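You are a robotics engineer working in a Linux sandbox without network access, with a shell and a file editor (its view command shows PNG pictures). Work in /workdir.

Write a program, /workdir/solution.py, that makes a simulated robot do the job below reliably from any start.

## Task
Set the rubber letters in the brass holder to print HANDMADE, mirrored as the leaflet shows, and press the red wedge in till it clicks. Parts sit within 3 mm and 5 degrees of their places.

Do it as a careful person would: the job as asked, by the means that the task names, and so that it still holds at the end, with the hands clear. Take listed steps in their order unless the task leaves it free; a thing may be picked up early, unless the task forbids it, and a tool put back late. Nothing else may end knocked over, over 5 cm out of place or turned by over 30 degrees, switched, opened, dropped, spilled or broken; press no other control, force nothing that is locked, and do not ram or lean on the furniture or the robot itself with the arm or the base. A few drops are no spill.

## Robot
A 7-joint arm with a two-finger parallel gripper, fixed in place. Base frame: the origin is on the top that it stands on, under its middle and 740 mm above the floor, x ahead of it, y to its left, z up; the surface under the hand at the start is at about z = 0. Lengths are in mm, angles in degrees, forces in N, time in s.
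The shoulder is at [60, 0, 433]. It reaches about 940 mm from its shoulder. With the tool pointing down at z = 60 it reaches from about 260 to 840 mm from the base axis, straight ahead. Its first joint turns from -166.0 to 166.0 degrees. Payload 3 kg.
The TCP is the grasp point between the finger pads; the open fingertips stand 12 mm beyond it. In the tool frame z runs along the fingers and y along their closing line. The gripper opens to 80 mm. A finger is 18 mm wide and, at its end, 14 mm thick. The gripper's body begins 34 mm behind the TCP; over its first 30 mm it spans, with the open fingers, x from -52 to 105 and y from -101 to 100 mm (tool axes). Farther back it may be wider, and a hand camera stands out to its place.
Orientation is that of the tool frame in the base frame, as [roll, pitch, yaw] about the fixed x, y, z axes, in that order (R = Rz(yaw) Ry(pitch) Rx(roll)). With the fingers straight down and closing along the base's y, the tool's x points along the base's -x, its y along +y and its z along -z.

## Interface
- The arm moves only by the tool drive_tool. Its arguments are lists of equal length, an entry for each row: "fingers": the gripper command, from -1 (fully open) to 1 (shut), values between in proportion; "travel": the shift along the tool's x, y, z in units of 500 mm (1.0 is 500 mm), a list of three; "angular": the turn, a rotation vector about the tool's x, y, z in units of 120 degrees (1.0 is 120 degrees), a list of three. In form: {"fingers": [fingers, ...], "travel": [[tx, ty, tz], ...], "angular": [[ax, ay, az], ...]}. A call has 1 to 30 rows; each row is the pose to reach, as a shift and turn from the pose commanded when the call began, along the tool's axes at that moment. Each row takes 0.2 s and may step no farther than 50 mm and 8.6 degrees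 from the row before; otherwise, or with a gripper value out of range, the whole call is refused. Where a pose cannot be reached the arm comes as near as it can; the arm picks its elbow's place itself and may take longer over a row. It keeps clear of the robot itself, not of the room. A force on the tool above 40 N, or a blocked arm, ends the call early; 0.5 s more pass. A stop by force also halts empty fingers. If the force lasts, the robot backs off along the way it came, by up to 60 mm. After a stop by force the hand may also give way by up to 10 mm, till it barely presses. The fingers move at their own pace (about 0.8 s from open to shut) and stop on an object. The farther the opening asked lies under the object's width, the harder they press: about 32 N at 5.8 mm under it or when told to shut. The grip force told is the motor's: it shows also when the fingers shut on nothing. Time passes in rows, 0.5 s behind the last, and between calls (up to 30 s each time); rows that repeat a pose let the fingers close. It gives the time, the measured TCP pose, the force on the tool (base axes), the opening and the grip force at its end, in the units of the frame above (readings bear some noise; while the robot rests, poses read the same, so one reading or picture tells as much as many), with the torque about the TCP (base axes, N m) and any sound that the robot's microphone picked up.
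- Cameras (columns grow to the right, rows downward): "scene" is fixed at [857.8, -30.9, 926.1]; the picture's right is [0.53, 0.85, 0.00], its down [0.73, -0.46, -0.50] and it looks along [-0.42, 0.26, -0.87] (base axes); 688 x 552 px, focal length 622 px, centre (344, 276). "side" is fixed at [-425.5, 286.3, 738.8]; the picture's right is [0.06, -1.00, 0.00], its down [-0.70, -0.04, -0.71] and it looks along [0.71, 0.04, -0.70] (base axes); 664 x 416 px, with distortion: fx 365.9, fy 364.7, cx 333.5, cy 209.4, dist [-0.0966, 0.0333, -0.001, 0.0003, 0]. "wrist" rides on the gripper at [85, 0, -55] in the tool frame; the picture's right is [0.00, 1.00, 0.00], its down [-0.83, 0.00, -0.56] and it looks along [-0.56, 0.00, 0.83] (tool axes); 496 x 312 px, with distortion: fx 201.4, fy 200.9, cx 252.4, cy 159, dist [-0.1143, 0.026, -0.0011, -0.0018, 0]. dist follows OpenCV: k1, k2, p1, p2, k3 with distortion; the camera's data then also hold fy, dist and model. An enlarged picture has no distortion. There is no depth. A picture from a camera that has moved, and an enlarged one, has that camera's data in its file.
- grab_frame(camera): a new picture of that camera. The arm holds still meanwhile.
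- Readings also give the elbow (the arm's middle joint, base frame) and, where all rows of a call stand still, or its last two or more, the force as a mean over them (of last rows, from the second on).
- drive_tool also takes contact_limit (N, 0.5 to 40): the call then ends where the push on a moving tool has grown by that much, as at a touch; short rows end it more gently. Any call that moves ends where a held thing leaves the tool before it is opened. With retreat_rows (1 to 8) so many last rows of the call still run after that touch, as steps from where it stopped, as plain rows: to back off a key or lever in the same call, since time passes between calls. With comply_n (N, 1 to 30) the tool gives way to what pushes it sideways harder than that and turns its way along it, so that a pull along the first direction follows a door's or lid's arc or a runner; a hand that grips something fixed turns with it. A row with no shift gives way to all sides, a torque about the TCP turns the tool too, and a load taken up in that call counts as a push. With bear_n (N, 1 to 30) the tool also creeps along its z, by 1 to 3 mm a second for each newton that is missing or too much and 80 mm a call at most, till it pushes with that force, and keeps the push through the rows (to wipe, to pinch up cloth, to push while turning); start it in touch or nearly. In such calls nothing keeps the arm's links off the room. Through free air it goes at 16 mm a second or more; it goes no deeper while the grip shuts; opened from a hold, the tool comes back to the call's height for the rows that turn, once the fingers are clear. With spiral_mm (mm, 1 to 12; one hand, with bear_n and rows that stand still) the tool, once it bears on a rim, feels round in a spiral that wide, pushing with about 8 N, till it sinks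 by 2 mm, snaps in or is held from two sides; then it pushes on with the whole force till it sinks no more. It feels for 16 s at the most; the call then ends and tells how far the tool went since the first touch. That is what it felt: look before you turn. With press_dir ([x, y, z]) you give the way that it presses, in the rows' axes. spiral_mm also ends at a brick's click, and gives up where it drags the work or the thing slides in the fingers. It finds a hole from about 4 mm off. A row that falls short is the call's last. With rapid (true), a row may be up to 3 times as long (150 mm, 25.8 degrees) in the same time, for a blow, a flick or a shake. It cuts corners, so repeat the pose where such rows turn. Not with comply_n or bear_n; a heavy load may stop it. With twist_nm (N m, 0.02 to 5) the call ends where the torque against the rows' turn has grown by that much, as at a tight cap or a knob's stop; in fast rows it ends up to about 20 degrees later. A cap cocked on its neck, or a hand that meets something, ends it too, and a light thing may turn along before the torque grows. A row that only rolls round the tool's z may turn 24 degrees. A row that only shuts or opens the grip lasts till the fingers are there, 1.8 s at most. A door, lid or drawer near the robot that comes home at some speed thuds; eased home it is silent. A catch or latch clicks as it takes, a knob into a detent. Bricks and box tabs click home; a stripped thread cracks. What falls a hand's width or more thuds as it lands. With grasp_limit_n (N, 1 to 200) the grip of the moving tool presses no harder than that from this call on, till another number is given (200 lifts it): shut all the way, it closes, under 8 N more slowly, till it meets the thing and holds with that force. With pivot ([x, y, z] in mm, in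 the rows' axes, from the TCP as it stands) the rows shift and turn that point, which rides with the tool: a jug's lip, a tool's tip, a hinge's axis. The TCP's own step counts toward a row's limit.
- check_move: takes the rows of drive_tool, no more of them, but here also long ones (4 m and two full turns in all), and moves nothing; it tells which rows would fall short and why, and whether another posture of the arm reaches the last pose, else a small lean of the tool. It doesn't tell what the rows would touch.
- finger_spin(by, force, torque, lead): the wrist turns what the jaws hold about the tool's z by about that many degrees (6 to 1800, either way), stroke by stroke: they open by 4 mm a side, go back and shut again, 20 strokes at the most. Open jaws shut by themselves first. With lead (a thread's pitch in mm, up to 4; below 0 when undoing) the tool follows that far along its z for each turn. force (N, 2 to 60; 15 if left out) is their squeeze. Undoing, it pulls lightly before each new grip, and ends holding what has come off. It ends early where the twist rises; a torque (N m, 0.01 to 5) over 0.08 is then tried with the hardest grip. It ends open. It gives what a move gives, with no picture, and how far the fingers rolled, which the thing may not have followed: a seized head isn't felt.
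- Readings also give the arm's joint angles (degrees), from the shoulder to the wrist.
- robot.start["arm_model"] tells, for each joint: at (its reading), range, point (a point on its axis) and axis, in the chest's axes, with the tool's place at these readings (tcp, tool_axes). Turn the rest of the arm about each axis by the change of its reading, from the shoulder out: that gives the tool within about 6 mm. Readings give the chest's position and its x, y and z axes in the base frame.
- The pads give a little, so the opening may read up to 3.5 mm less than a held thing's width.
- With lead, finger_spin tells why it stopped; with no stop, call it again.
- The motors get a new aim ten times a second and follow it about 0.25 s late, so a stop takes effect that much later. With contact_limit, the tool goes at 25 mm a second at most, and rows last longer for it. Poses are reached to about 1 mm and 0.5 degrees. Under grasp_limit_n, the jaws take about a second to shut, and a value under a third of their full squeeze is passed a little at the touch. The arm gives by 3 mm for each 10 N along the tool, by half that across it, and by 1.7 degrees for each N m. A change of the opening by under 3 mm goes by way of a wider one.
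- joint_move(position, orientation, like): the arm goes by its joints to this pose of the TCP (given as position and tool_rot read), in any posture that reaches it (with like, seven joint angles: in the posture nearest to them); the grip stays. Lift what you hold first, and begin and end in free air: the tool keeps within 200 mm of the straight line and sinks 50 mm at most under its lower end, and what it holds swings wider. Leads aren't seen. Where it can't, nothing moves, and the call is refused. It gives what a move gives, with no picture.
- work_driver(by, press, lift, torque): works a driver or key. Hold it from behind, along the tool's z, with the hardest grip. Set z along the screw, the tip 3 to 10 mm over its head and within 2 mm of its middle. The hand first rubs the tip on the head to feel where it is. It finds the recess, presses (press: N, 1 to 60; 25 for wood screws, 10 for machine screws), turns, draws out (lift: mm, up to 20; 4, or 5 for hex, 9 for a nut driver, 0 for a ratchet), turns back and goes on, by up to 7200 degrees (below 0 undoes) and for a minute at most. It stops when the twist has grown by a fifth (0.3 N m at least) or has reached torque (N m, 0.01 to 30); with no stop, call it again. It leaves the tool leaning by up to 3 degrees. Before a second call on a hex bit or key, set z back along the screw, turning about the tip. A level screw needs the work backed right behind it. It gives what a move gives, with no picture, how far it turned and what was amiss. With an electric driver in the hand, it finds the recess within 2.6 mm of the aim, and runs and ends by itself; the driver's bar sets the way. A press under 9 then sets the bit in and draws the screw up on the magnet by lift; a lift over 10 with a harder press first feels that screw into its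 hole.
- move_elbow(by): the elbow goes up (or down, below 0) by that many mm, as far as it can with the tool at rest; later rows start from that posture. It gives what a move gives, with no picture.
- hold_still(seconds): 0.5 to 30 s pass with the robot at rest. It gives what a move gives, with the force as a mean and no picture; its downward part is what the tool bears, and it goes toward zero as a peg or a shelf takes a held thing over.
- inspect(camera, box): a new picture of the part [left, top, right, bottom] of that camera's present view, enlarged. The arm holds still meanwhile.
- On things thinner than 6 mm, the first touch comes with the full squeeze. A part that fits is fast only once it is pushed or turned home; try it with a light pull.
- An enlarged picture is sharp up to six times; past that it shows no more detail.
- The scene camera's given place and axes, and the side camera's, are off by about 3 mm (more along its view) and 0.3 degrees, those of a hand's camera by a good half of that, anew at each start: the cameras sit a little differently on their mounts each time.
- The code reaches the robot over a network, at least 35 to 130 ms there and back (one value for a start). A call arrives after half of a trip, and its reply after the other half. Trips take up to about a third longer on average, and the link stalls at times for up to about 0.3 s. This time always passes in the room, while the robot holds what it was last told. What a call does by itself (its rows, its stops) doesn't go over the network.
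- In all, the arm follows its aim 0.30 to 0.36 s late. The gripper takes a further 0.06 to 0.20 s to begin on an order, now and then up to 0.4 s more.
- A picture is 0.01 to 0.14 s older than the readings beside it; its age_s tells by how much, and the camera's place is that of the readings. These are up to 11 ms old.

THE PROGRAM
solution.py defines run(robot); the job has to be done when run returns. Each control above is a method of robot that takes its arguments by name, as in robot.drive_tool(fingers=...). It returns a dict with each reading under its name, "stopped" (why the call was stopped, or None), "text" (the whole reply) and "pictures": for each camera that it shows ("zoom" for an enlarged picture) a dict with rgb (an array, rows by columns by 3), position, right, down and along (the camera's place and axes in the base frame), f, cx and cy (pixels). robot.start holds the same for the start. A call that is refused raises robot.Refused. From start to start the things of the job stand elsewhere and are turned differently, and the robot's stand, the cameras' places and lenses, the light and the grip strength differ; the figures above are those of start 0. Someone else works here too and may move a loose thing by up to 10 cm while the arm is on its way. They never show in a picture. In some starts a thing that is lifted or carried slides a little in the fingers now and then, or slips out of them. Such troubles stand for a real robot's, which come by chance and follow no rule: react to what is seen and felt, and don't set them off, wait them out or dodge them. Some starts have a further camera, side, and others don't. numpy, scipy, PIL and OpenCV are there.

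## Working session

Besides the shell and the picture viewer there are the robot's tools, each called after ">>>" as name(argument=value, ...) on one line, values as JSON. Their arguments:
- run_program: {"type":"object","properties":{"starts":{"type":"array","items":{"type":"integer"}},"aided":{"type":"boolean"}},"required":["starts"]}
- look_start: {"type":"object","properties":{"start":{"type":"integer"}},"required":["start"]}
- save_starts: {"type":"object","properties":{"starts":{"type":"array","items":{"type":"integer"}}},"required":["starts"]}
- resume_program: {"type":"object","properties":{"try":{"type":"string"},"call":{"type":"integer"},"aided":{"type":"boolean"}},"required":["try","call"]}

Start 0 reads:
time_s: 0.0
position: [323.5, 407.8, 270.6]
tool_rot: [180.0, 0.0, -180.0]
force: [0.0, 0.1, 0.3]
moment: [-0.01, 0.02, -0.02]
opening: 80.0
gripper_force: 0.1
joint angles: [56.7, 4.5, 0.5, 139.9, -0.1, 35.6, 57.2]
elbow: [117.4, 89.4, 741.2]
chest position: [0.1, -0.0, 433.1]
chest axes: [[1.0, 0.0, 0.0], [0.0, 1.0, 0.0], [0.0, 0.0, 1.0]]
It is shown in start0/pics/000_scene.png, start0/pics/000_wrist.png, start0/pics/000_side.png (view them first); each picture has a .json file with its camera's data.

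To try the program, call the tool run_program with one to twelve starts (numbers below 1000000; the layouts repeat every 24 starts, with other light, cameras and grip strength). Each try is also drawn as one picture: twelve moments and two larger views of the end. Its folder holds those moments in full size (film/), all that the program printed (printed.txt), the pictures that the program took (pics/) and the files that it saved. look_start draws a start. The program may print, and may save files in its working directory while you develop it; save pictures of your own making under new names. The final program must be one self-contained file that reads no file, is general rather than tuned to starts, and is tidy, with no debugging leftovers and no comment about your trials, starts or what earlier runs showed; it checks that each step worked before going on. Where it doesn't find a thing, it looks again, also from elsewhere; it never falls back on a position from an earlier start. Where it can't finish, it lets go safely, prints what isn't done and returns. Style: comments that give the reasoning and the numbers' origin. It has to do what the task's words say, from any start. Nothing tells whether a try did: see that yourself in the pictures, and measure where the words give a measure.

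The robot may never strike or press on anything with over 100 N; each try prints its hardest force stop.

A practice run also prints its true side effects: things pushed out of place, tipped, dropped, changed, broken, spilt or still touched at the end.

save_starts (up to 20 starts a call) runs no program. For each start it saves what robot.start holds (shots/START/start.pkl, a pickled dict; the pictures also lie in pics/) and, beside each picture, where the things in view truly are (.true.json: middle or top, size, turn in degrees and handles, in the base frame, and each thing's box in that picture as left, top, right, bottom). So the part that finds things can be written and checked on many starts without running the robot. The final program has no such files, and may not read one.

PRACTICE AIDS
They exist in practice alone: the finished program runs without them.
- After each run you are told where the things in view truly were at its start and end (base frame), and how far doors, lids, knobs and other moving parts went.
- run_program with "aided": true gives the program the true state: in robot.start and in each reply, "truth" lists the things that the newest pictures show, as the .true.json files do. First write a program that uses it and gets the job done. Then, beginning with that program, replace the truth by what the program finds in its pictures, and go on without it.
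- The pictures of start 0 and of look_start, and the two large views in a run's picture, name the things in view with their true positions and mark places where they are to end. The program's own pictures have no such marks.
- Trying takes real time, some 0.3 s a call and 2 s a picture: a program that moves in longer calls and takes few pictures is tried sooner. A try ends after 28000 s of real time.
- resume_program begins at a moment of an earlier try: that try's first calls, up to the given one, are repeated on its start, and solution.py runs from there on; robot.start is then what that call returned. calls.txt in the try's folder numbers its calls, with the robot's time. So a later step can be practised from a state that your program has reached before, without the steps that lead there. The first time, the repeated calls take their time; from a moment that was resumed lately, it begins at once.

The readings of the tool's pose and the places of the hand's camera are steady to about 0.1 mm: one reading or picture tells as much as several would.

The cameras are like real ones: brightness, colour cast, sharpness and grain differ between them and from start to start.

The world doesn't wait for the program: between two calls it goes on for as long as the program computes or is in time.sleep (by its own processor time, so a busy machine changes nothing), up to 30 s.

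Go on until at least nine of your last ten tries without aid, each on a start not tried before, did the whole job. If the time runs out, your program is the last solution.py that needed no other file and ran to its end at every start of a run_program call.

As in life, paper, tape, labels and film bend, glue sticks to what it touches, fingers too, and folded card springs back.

```bash
cd /workdir; ls -laR . | head -50; cat start0/pics/*.json; nproc; free -g; python3 -V; python3 -c "import cv2, numpy, scipy; print(cv2.__version__, numpy.__version__, scipy.__version__)"
```

```text
.:
total 16
drwxr-xr-x  4 agent agent 4096 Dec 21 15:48 .
drwxr-xr-x 22 root  root  4096 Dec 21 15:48 ..
drwxr-xr-x  2 agent agent 4096 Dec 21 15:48 pics
drwxr-xr-x  3 agent agent 4096 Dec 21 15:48 start0

./pics:
total 8
drwxr-xr-x 2 agent agent 4096 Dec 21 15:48 .
drwxr-xr-x 4 agent agent 4096 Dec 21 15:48 ..

./start0:
total 12
drwxr-xr-x 3 agent agent 4096 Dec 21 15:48 .
drwxr-xr-x 4 agent agent 4096 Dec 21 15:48 ..
drwxr-xr-x 2 agent agent 4096 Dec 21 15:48 pics

./start0/pics:
total 1056
drwxr-xr-x 2 agent agent   4096 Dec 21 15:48 .
drwxr-xr-x 3 agent agent   4096 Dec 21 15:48 ..
-rw-r--r-- 1 agent agent    191 Jan  1  1970 000_scene.json
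-rw-r--r-- 1 agent agent 499118 Jan  1  1970 000_scene.png
-rw-r--r-- 1 agent agent    272 Jan  1  1970 000_side.json
-rw-r--r-- 1 agent agent 352135 Jan  1  1970 000_side.png
-rw-r--r-- 1 agent agent    272 Jan  1  1970 000_wrist.json
-rw-r--r-- 1 agent agent 208466 Jan  1  1970 000_wrist.png
{"position": [857.8, -30.9, 926.1], "right": [0.5315, 0.847, 0.0], "down": [0.735, -0.4613, -0.497], "along": [-0.4209, 0.2642, -0.8678], "f": 622.2, "cx": 344.0, "cy": 276.0, "age_s": 0.136}{"position": [-425.5, 286.3, 738.8], "right": [0.0609, -0.9981, 0.0], "down": [-0.7016, -0.0428, -0.7113], "along": [0.71, 0.0433, -0.7029], "f": 365.9, "cx": 333.5, "cy": 209.4, "fy": 364.7, "dist": [-0.0966, 0.0333, -0.001, 0.0003, 0], "model": "radial", "age_s": 0.108}{"position": [237.8, 408.3, 325.2], "right": [-0.0005, 1.0, -0.0001], "down": [0.8263, 0.0004, 0.5632], "along": [0.5632, 0.0002, -0.8263], "f": 201.4, "cx": 252.4, "cy": 159.0, "fy": 200.9, "dist": [-0.1143, 0.026, -0.0011, -0.0018, 0], "model": "radial", "age_s": 0.107}2
               total        used        free      shared  buff/cache   available
Mem:               3           0           3           0           0           3
Swap:              0           0           0
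Python 3.13.15
4.12.0 2.3.5 1.16.1
```

View /workdir/start0/pics/000_scene.png

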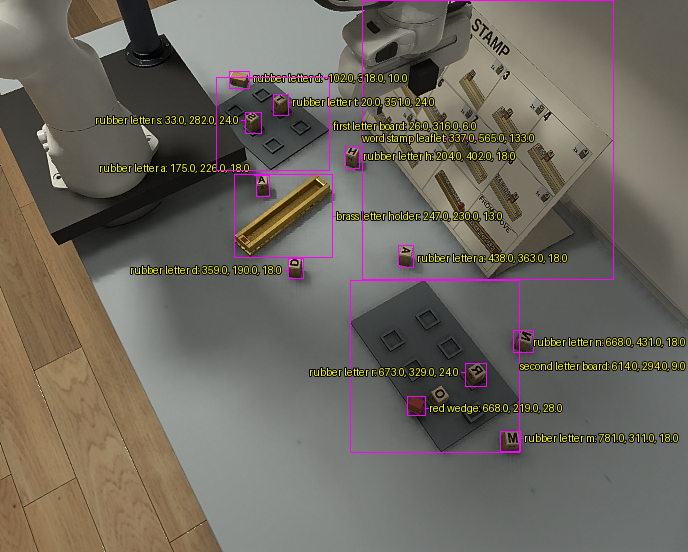

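View /workdir/start0/pics/000_wrist.png

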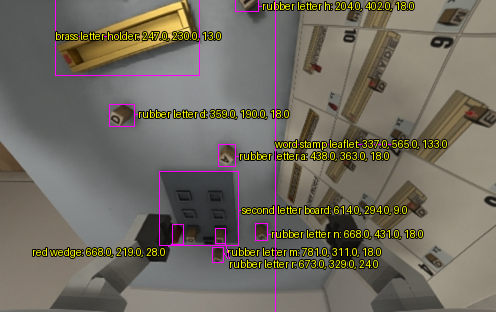

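View /workdir/start0/pics/000_side.png

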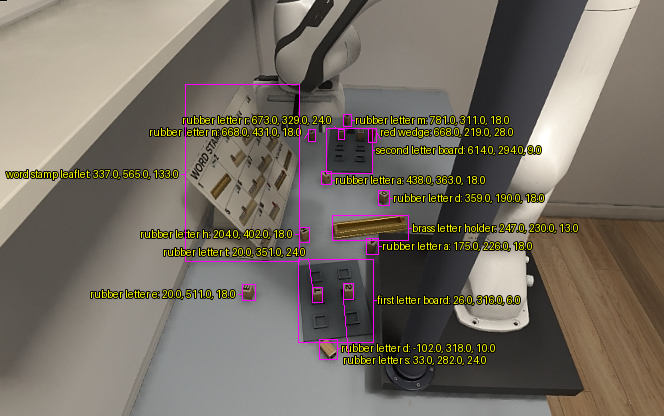

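>>> save_starts(starts=[0,1,2,3,4,5,6,7,8,9,10,11])

```text
shots/0: start.pkl, pics/000_scene.true.json, pics/000_wrist.true.json, pics/000_side.true.json
shots/1: start.pkl, pics/000_scene.true.json, pics/000_wrist.true.json, pics/000_side.true.json
shots/2: start.pkl, pics/000_scene.true.json, pics/000_wrist.true.json, pics/000_side.true.json
shots/3: start.pkl, pics/000_scene.true.json, pics/000_wrist.true.json, pics/000_side.true.json
shots/4: start.pkl, pics/000_scene.true.json, pics/000_wrist.true.json, pics/000_side.true.json
shots/5: start.pkl, pics/000_scene.true.json, pics/000_wrist.true.json, pics/000_side.true.json
shots/6: start.pkl, pics/000_scene.true.json, pics/000_wrist.true.json, pics/000_side.true.json
shots/7: start.pkl, pics/000_scene.true.json, pics/000_wrist.true.json, pics/000_side.true.json
shots/8: start.pkl, pics/000_scene.true.json, pics/000_wrist.true.json, pics/000_side.true.json
shots/9: start.pkl, pics/000_scene.true.json, pics/000_wrist.true.json, pics/000_side.true.json
shots/10: start.pkl, pics/000_scene.true.json, pics/000_wrist.true.json, pics/000_side.true.json
shots/11: start.pkl, pics/000_scene.true.json, pics/000_wrist.true.json, pics/000_side.true.json
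```

>>> look_start(start=1)

```text
time_s: 0.0
position: [440.4, -140.1, 268.3]
tool_rot: [-180.0, 0.0, 180.0]
force: [-0.4, -0.2, -0.1]
moment: [0.07, -0.03, 0.02]
opening: 80.1
gripper_force: 0.1
joint angles: [-19.2, -7.0, -1.1, 154.9, -0.3, 32.1, -20.1]
elbow: [97.8, -14.5, 757.6]
chest position: [0.0, 0.1, 433.0]
chest axes: [[1.0, 0.0004, 0.0], [-0.0004, 1.0, 0.0], [0.0, 0.0, 1.0]]
pictures: runs/002_start1/pics/000_scene.png, runs/002_start1/pics/000_wrist.png, runs/002_start1/pics/000_side.png
```

>>> save_starts(starts=[12,13,14,15,16,17,18,19,20,21,22,23])

```text
shots/12: start.pkl, pics/000_scene.true.json, pics/000_wrist.true.json, pics/000_side.true.json
shots/13: start.pkl, pics/000_scene.true.json, pics/000_wrist.true.json, pics/000_side.true.json
shots/14: start.pkl, pics/000_scene.true.json, pics/000_wrist.true.json, pics/000_side.true.json
shots/15: start.pkl, pics/000_scene.true.json, pics/000_wrist.true.json, pics/000_side.true.json
shots/16: start.pkl, pics/000_scene.true.json, pics/000_wrist.true.json, pics/000_side.true.json
shots/17: start.pkl, pics/000_scene.true.json, pics/000_wrist.true.json, pics/000_side.true.json
shots/18: start.pkl, pics/000_scene.true.json, pics/000_wrist.true.json, pics/000_side.true.json
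shots/19: start.pkl, pics/000_scene.true.json, pics/000_wrist.true.json, pics/000_side.true.json
shots/20: start.pkl, pics/000_scene.true.json, pics/000_wrist.true.json, pics/000_side.true.json
shots/21: start.pkl, pics/000_scene.true.json, pics/000_wrist.true.json, pics/000_side.true.json
shots/22: start.pkl, pics/000_scene.true.json, pics/000_wrist.true.json, pics/000_side.true.json
shots/23: start.pkl, pics/000_scene.true.json, pics/000_wrist.true.json, pics/000_side.true.json
```

```bash
cd /workdir; ls shots/0 shots/0/pics; cat shots/0/pics/000_scene.true.json; echo; python3 -c "
import pickle
s=pickle.load(open('shots/0/start.pkl','rb'))
for k,v in s.items():
    if k=='pictures':
        for c,p in v.items(): print(c,{a:(b.shape if hasattr(b,'shape') and b.ndim>1 else b) for a,b in p.items()})
    else: print(k,repr(v))
"
```

```text
shots/0:
pics
start.pkl

shots/0/pics:
000_scene.json
000_scene.png
000_scene.true.json
000_side.json
000_side.png
000_side.true.json
000_wrist.json
000_wrist.png
000_wrist.true.json
{"time_s": 0.0, "things": [{"name": "brass letter holder", "centre": [247.0, 230.0, 13.0], "size": [200.0, 44.0, 25.0], "yaw": -77.0, "tilt": 0, "foot_top_z": [0.0, 25.0], "box": [234, 174, 332, 257]}, {"name": "rubber letter e", "centre": [20.0, 511.0, 18.0], "size": [20.0, 20.0, 36.0], "yaw": 175.0, "tilt": 0, "foot_top_z": [0.0, 36.0]}, {"name": "rubber letter d", "centre": [359.0, 190.0, 18.0], "size": [20.0, 20.0, 36.0], "yaw": -39.0, "tilt": 0, "foot_top_z": [0.0, 36.0], "box": [288, 258, 303, 278]}, {"name": "rubber letter a", "centre": [438.0, 363.0, 18.0], "size": [20.0, 20.0, 36.0], "yaw": -45.0, "tilt": 0, "foot_top_z": [0.0, 36.0], "box": [398, 245, 413, 267]}, {"name": "rubber letter m", "centre": [781.0, 311.0, 18.0], "size": [20.0, 20.0,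 36.0], "yaw": 59.0, "tilt": 0, "foot_top_z": [0.0, 36.0], "box": [500, 431, 520, 451]}, {"name": "rubber letter d", "centre": [-102.0, 318.0, 10.0], "size": [20.0, 20.0, 36.0], "yaw": 9.0, "tilt": 90, "foot_top_z": [0.0, 20.0], "box": [229, 71, 249, 88]}, {"name": "rubber letter n", "centre": [668.0, 431.0, 18.0], "size": [20.0, 20.0, 36.0], "yaw": 127.0, "tilt": 0, "foot_top_z": [0.0, 36.0], "box": [513, 330, 533, 352]}, {"name": "rubber letter a", "centre": [175.0, 226.0, 18.0], "size": [20.0, 20.0, 36.0], "yaw": 64.0, "tilt": 0, "foot_top_z": [0.0, 36.0], "box": [256, 175, 269, 196]}, {"name": "rubber letter h", "centre": [204.0, 402.0, 18.0], "size": [20.0, 20.0, 36.0], "yaw": 35.0, "tilt": 0, "foot_top_z": [0.0, 36.0], "box": [345, 147, 359, 168]}, {"name": "red wedge", "centre": [668.0, 219.0, 28.0], "size": [15.0, 20.0, 44.0], "yaw": -61.0, "tilt": 0, "foot_top_z": [6.0, 50.0], "box": [407, 396, 425, 415]}, {"name": "word stamp leaflet", "centre": [337.0, 565.0, 133.0], "size": [420.0, 193.0, 265.0], "yaw": -2.0, "tilt": 0, "foot_top_z": [0.0, 265.0], "box": [362, 0, 613, 279]}, {"name": "rubber letter t", "centre": [20.0, 351.0, 24.0], "size": [20.0, 20.0, 36.0], "yaw": 11.0, "tilt": 0, "foot_top_z": [6.0, 42.0], "box": [273, 94, 288, 115]}, {"name": "rubber letter s", "centre": [33.0, 282.0, 24.0], "size": [20.0, 20.0, 36.0], "yaw": 11.0, "tilt": 0, "foot_top_z": [6.0, 42.0], "box": [245, 112, 261, 133]}, {"name": "first letter board", "centre": [26.0, 316.0, 6.0], "size": [200.0, 150.0, 12.0], "yaw": 11.0, "tilt": 0, "foot_top_z": [0.0, 12.0], "box": [216, 77, 329, 170]}, {"name": "second letter board", "centre": [614.0, 294.0, 9.0], "size": [250.0, 150.0, 18.0], "yaw": 0.0, "tilt": 0, "foot_top_z": [0.0, 18.0], "box": [350, 280, 519, 452]}, {"name": "rubber letter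 r", "centre": [673.0, 329.0, 24.0], "size": [20.0, 20.0, 36.0], "yaw": 0.0, "tilt": 0, "foot_top_z": [6.0, 42.0], "box": [465, 363, 486, 386]}]}
stopped None
text 'time_s: 0.0\nposition: [323.5, 407.8, 270.6]\ntool_rot: [180.0, 0.0, -180.0]\nforce: [0.0, 0.1, 0.3]\nmoment: [-0.01, 0.02, -0.02]\nopening: 80.0\ngripper_force: 0.1\njoint angles: [56.7, 4.5, 0.5, 139.9, -0.1, 35.6, 57.2]\nelbow: [117.4, 89.4, 741.2]\nchest position: [0.1, -0.0, 433.1]\nchest axes: [[1.0, 0.0, 0.0], [0.0, 1.0, 0.0], [0.0, 0.0, 1.0]]'
time_s 0.0
position [323.5, 407.8, 270.6]
tool_rot [180.0, 0.0, -180.0]
force [0.0, 0.1, 0.3]
moment [-0.01, 0.02, -0.02]
opening 80.0
gripper_force 0.1
joint angles [56.7, 4.5, 0.5, 139.9, -0.1, 35.6, 57.2]
elbow [117.4, 89.4, 741.2]
chest position [0.1, -0.0, 433.1]
chest axes [[1.0, 0.0, 0.0], [0.0, 1.0, 0.0], [0.0, 0.0, 1.0]]
scene {'position': array([857.8, -30.9, 926.1]), 'right': array([0.5315, 0.847 , 0.    ]), 'down': array([ 0.735 , -0.4613, -0.497 ]), 'along': array([-0.4209,  0.2642, -0.8678]), 'f': 622.2, 'cx': 344.0, 'cy': 276.0, 'age_s': 0.136, 'rgb': (552, 688, 3)}
wrist {'position': array([237.8, 408.3, 325.2]), 'right': array([-5.e-04,  1.e+00, -1.e-04]), 'down': array([8.263e-01, 4.000e-04, 5.632e-01]), 'along': array([ 5.632e-01,  2.000e-04, -8.263e-01]), 'f': 201.4, 'cx': 252.4, 'cy': 159.0, 'fy': 200.9, 'dist': array([-0.1143,  0.026 , -0.0011, -0.0018,  0.    ]), 'model': 'radial', 'age_s': 0.107, 'rgb': (312, 496, 3)}
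side {'position': array([-425.5,  286.3,  738.8]), 'right': array([ 0.0609, -0.9981,  0.    ]), 'down': array([-0.7016, -0.0428, -0.7113]), 'along': array([ 0.71  ,  0.0433, -0.7029]), 'f': 365.9, 'cx': 333.5, 'cy': 209.4, 'fy': 364.7, 'dist': array([-0.0966,  0.0333, -0.001 ,  0.0003,  0.    ]), 'model': 'radial', 'age_s': 0.108, 'rgb': (416, 664, 3)}
arm_model {'at': [56.68, 4.48, 0.47, 139.9, -0.06, 35.62, 57.2], 'range': [[-164.0, 164.0], [-99.0, 99.0], [-164.0, 164.0], [6.0, 174.0], [-164.0, 164.0], [-33.0, 179.0], [-209.0, 119.0]], 'point': [[60.0, 0.0, 0.0], [60.0, 0.0, 0.0], [73.5, 20.6, 315.1], [118.2, 89.7, 308.6], [275.7, 334.0, 44.5], [275.7, 334.0, 44.5], [323.4, 408.0, -62.5]], 'axis': [[0.0, 0.0, 1.0], [-0.8356, 0.5493, 0.0], [0.0429, 0.0652, 0.997], [-0.8401, 0.5424, 0.0006], [0.3155, 0.4896, -0.8129], [-0.8406, 0.5417, 0.0], [0.0, 0.0, -1.0]], 'slides': [False, False, False, False, False, False, False], 'tcp': [323.4, 408.0, -162.5], 'tool_axes': [[-1.0, -0.0001, 0.0], [-0.0001, 1.0, 0.0], [0.0, 0.0, -1.0]]}
```

View /workdir/runs/002_start1/pics/000_scene.png

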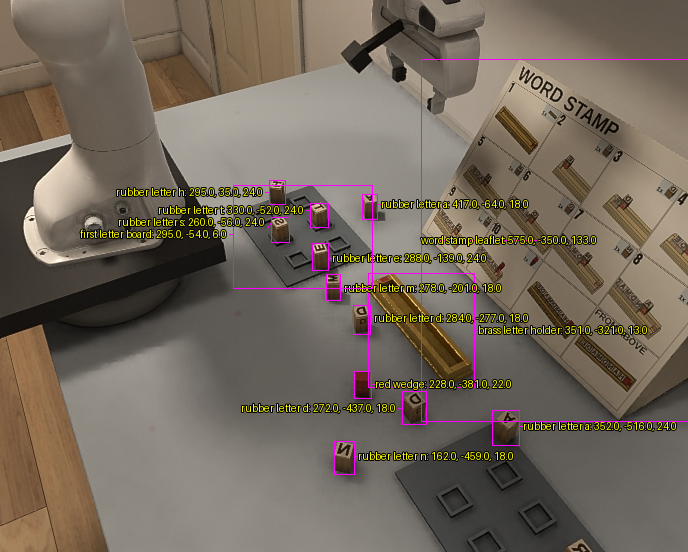

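```bash
cd /workdir; cat > tab.py <<'E'
import json,glob,pickle,numpy as np
for s in range(24):
    st=pickle.load(open(f'shots/{s}/start.pkl','rb'))
    th={}
    for f in glob.glob(f'shots/{s}/pics/*.true.json'):
        for t in json.load(open(f))['things']:
            th[(t['name'],tuple(t['centre']))]=t
    print('==',s,st['position'],st['tool_rot'],[ (c,p['rgb'].shape[:2],round(p['f'])) for c,p in st['pictures'].items()])
    out=[]
    for k,t in sorted(th.items()):
        n=t['name'].replace('rubber letter ','').replace('brass letter ','').replace(' letter board','B').replace('word stamp ','').replace('red ','')
        c=t['centre']
        out.append(f"{n}({c[0]:.0f},{c[1]:.0f},{c[2]:.0f};{t['yaw']:.0f}{'/T%d'%t['tilt'] if t['tilt'] else ''})")
    print(' '.join(out))
E
python3 tab.py
python3 - <<'E'
import cv2,numpy as np
for k in range(4):
    ims=[cv2.resize(cv2.imread(f'/workdir/shots/{s}/pics/000_scene.png'),(688,552)) for s in range(6*k,6*k+6)]
    cv2.imwrite(f'/workdir/pics/m{k}.png',np.vstack([np.hstack(ims[:3]),np.hstack(ims[3:])]))
E
```

```text
== 0 [323.5, 407.8, 270.6] [180.0, 0.0, -180.0] [('scene', (552, 688), 622), ('wrist', (312, 496), 201), ('side', (416, 664), 366)]
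holder(247,230,13;-77) firstB(26,316,6;11) wedge(668,219,28;-61) a(175,226,18;64) a(438,363,18;-45) d(-102,318,10;9/T90) d(359,190,18;-39) e(20,511,18;175) h(204,402,18;35) m(781,311,18;59) n(668,431,18;127) r(673,329,24;0) s(33,282,24;11) t(20,351,24;11) secondB(614,294,9;0) leaflet(337,565,133;-2)
== 1 [440.4, -140.1, 268.3] [-180.0, 0.0, 180.0] [('scene', (552, 688), 706), ('wrist', (312, 496), 201), ('side', (416, 664), 456)]
holder(351,-321,13;91) firstB(295,-54,6;-87) wedge(228,-381,22;-124) a(352,-516,24;104) a(417,-64,18;162) d(272,-437,18;3) d(284,-277,18;-15) e(288,-139,24;-101) h(295,35,24;53) m(278,-201,18;65) n(162,-459,18;138) s(260,-56,24;-87) t(330,-52,24;-87) leaflet(575,-350,133;-86)
== 2 [479.3, -75.3, 259.6] [-180.0, 0.0, -180.0] [('scene', (552, 688), 543), ('wrist', (312, 496), 201), ('side', (416, 664), 509)]
holder(305,199,13;-99) wedge(496,27,28;166) a(337,45,18;94) a(549,-243,10;-53/T90) d(199,416,18;-8) d(561,40,18;-151) e(210,74,18;-65) h(34,438,18;119) m(663,-193,18;99) n(234,-116,18;115) o(519,-144,24;-46) r(570,-96,24;-46) secondB(503,-76,9;-46) leaflet(507,307,133;-48)
== 3 [470.6, 118.1, 257.3] [180.0, 0.0, -180.0] [('scene', (552, 688), 334), ('wrist', (312, 496), 201), ('side', (416, 664), 454)]
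holder(317,115,13;90) wedge(781,347,7;-168/T90) a(485,329,18;-152) a(706,461,18;-90) d(260,346,18;-100) d(441,114,18;-132) e(16,227,24;92) h(108,487,18;-150) m(495,224,18;-26) n(257,232,18;36) o(733,196,24;-3) r(737,266,24;-3) s(112,222,24;-3) secondB(675,234,9;-3) leaflet(358,519,133;2)
== 4 [455.7, -267.7, 265.3] [180.0, 0.0, -180.0] [('scene', (552, 688), 610), ('wrist', (312, 496), 201), ('side', (416, 664), 404)]
holder(472,-109,13;40) wedge(873,-182,22;-149) a(434,-231,18;-148) a(472,0,18;-156) d(339,245,18;156) d(645,-454,18;-47) e(284,-103,18;93) h(393,84,18;100) m(557,-142,18;-98) n(351,-116,18;-58) o(670,-359,24;-45) r(719,-309,24;-45) secondB(652,-291,9;-45) leaflet(634,106,133;-46)
== 5 [219.9, 394.6, 348.6] [-180.0, 0.0, -180.0] [('scene', (552, 688), 758), ('wrist', (312, 496), 201), ('side', (416, 664), 509)]
holder(293,447,13;-2) wedge(159,229,22;-44) a(269,381,18;129) a(312,335,18;107) d(334,541,18;-170) d(387,392,18;89) e(396,691,18;-48) h(291,628,10;73/T90) m(300,592,18;-16) n(369,71,24;65) o(270,123,24;-90) r(340,123,24;-90) secondB(305,183,9;-90)
== 6 [124.7, 438.2, 261.7] [180.0, 0.0, -180.0] [('scene', (552, 688), 660), ('wrist', (312, 496), 201), ('side', (416, 664), 509)]
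holder(407,225,13;101) firstB(47,310,6;5) wedge(516,103,22;55) a(334,411,18;-141) a(402,390,18;77) d(20,415,10;-4/T90) d(576,178,18;-9) e(236,393,18;47) h(95,384,24;-17) m(517,179,18;72) n(669,405,10;96/T90) s(50,275,24;5) t(44,345,24;5) leaflet(352,585,133;1)
== 7 [322.8, 391.8, 264.2] [-180.0, 0.0, -180.0] [('scene', (552, 688), 758), ('wrist', (312, 496), 201), ('side', (416, 664), 471)]
holder(403,516,13;-30) firstB(98,317,6;45) wedge(316,694,22;98) a(339,232,18;-164) a(465,643,24;108) d(224,597,18;-83) d(336,445,18;34) e(297,415,18;-120) h(194,445,18;-99) m(384,621,10;-16/T90) n(512,545,18;-168) s(122,292,24;45) t(73,342,24;45) leaflet(103,702,133;49)
== 8 [280.4, 399.0, 352.2] [180.0, 0.0, -180.0] [('scene', (552, 688), 725), ('wrist', (312, 496), 201), ('side', (416, 664), 509)]
album leaflet(330,584,743;0) holder(327,199,13;-92) firstB(43,305,6;0) wedge(426,393,22;-104) a(-134,427,18;-34) a(475,428,18;-73) d(-76,337,10;-14/T90) d(442,260,18;-169) e(258,351,18;140) h(122,307,24;146) m(613,507,18;-108) n(633,133,18;82) s(43,270,24;0) t(43,340,24;0) leaflet(319,564,133;3)
== 9 [471.4, 114.6, 320.1] [180.0, 0.0, -180.0] [('scene', (552, 688), 568), ('wrist', (312, 496), 201), ('side', (416, 664), 509)]
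holder(460,157,13;118) wedge(884,138,22;124) a(223,370,18;102) a(662,369,10;27/T90) d(237,211,24;-111) d(674,153,18;-120) e(361,127,18;62) h(355,219,18;-121) m(476,297,18;160) n(847,167,10;-151/T90) secondB(733,265,9;2)
== 10 [463.1, 144.7, 271.9] [-180.0, 0.0, 180.0] [('scene', (552, 688), 328), ('wrist', (312, 496), 201), ('side', (416, 664), 395)]
holder(272,337,13;-9) wedge(419,260,28;167) a(188,178,18;153) a(301,215,18;95) d(244,201,18;126) d(780,270,18;-60) e(140,265,18;-171) h(119,328,18;105) m(508,224,24;-83) n(736,176,18;-125) o(612,215,24;9) r(601,284,24;9) secondB(548,240,9;9)
== 11 [479.6, -72.7, 289.1] [-180.0, 0.0, -180.0] [('scene', (552, 688), 689), ('wrist', (312, 496), 201), ('side', (416, 664), 372)]
holder(292,210,13;114) wedge(791,236,7;102/T90) a(438,318,18;-71) a(535,197,10;55/T90) d(135,440,18;13) d(667,197,10;99/T90) e(50,418,18;-75) h(6,542,18;53) m(407,278,18;-77) n(821,265,18;76)
== 12 [189.7, 371.0, 269.2] [180.0, 0.0, 179.9] [('scene', (552, 688), 744), ('wrist', (312, 496), 201), ('side', (416, 664), 509)]
holder(343,347,13;-180) firstB(48,294,6;-6) wedge(689,406,6;108/T76) a(247,434,18;-115) a(582,524,18;153) d(147,416,18;-114) d(451,275,18;176) e(-29,442,18;135) h(258,226,18;-171) m(698,507,18;-159) n(512,187,18;157) s(45,259,24;-6) t(51,328,24;-6) leaflet(324,564,133;0)
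== 13 [485.0, 3.3, 255.8] [180.0, 0.0, -180.0] [('scene', (552, 688), 675), ('wrist', (312, 496), 201), ('side', (416, 664), 509)]
holder(522,342,13;153) wedge(771,139,22;84) a(396,193,18;85) a(753,398,10;-125/T90) d(136,477,18;-136) d(768,428,18;95) e(66,295,18;-46) h(320,377,18;-92) m(585,114,18;173) n(550,214,18;154)
== 14 [482.5, 49.9, 343.3] [180.0, 0.0, 179.9] [('scene', (552, 688), 722), ('wrist', (312, 496), 201), ('side', (416, 664), 509)]
holder(321,255,13;-75) wedge(492,384,22;-89) a(-46,335,18;-140) a(718,536,18;-31) d(317,397,18;-129) d(445,395,18;77) e(448,304,18;-61) h(162,485,18;142) m(558,259,18;94) n(457,189,18;103)
== 15 [482.0, 116.8, 314.1] [-180.0, 0.0, -180.0] [('scene', (552, 688), 758), ('wrist', (312, 496), 201), ('side', (416, 664), 458)]
holder(355,162,13;-142) wedge(774,185,28;-33) a(226,373,18;118) a(500,349,18;54) d(216,137,18;145) d(822,127,18;63) e(98,250,24;-106) h(162,352,18;107) m(776,379,18;-173) n(562,368,18;137) o(727,220,24;0) r(727,290,24;0) secondB(667,255,9;0)
== 16 [130.8, -481.9, 351.3] [180.0, 0.0, 180.0] [('scene', (552, 688), 758), ('wrist', (312, 496), 201), ('side', (416, 664), 366)]
holder(171,-324,13;50) wedge(360,-426,22;-74) a(77,-455,18;-103) a(384,48,18;137) d(205,-684,24;14) d(329,-278,18;47) e(317,-238,18;-6) h(322,1,24;-139) m(322,-472,18;-63) n(227,-450,18;-168) o(243,-728,24;-87) r(313,-724,24;-87) secondB(274,-666,9;-87)
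== 17 [477.2, 292.6, 286.1] [180.0, 0.0, -180.0] [('scene', (552, 688), 356), ('wrist', (312, 496), 201), ('side', (416, 664), 440)]
holder(243,313,13;-23) wedge(407,39,22;-125) a(335,225,18;14) a(618,372,18;106) d(200,179,18;-47) d(776,262,18;-111) e(271,133,18;176) h(8,401,18;9) m(457,338,10;136/T90) n(553,415,18;22) o(630,206,24;-1) r(631,276,24;-1) secondB(570,242,9;-1) leaflet(299,517,133;1)
== 18 [178.0, 512.3, 305.6] [-180.0, 0.0, -180.0] [('scene', (552, 688), 758), ('wrist', (312, 496), 201), ('side', (416, 664), 509)]
holder(248,379,13;-15) firstB(305,757,6;-90) wedge(232,275,28;-180) a(366,660,24;-115) a(384,206,10;-71/T90) d(347,458,18;-58) d(414,71,18;-37) e(229,572,18;-55) h(315,658,24;102) m(439,23,18;77) n(306,555,18;-47) s(270,757,24;-90) t(340,757,24;-90) leaflet(569,452,133;-92)
== 19 [448.2, 280.8, 247.4] [-180.0, 0.0, 180.0] [('scene', (552, 688), 758), ('wrist', (312, 496), 201), ('side', (416, 664), 445)]
holder(511,301,13;-159) firstB(184,242,6;-2) wedge(651,385,22;-82) a(370,359,18;34) a(671,177,24;-30) d(259,391,18;64) d(502,152,18;116) e(404,135,18;-21) h(331,149,18;-139) m(661,110,18;-171) n(754,377,18;-84) r(817,271,24;1) s(183,207,24;-2) t(185,277,24;-2) secondB(758,235,9;1) leaflet(483,530,133;-1)
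== 20 [177.9, -423.6, 251.9] [180.0, 0.0, -179.9] [('scene', (552, 688), 579), ('wrist', (312, 496), 201), ('side', (416, 664), 366)]
holder(154,-311,13;-9) wedge(511,-673,22;67) a(167,-660,18;-32) a(361,-415,18;45) d(205,-449,18;-96) d(331,37,24;-103) e(370,143,18;45) h(236,96,18;145) m(175,-770,18;71) n(343,-319,18;-22) o(270,-677,24;-90) r(340,-677,24;-90) secondB(305,-617,9;-90) leaflet(565,-316,133;-84)
== 21 [471.4, 114.9, 301.9] [-180.0, 0.0, 179.9] [('scene', (552, 688), 757), ('wrist', (312, 496), 201), ('side', (416, 664), 360)]
holder(259,302,13;75) wedge(705,85,22;133) a(445,339,18;-114) a(527,279,24;-132) d(228,71,18;45) d(525,225,24;75) e(363,296,18;98) h(136,396,18;55) m(846,154,18;-64) n(423,93,18;143) o(710,224,24;5) r(703,294,24;5) secondB(647,254,9;5)
== 22 [486.9, 276.2, 332.9] [180.0, 0.0, -180.0] [('scene', (552, 688), 739), ('wrist', (312, 496), 201), ('side', (416, 664), 490)]
holder(297,426,13;-62) wedge(438,497,22;118) a(317,290,18;6) a(544,686,24;-120) d(92,387,18;120) d(408,606,24;129) e(225,372,18;115) h(256,314,18;31) m(126,470,18;36) n(328,710,18;-151)
== 23 [295.1, 324.2, 337.1] [-180.0, 0.0, 180.0] [('scene', (552, 688), 569), ('wrist', (312, 496), 201), ('side', (416, 664), 509)]
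album leaflet(430,484,743;0) holder(355,52,13;-148) firstB(133,210,6;-6) wedge(856,61,22;-1) a(361,281,18;73) a(719,374,18;20) d(464,202,18;70) d(511,131,18;-125) e(-39,248,18;-48) h(62,286,24;-119) m(595,103,18;-6) n(278,327,18;70) s(129,176,24;-6) t(137,245,24;-6) leaflet(432,484,133;-2)
```

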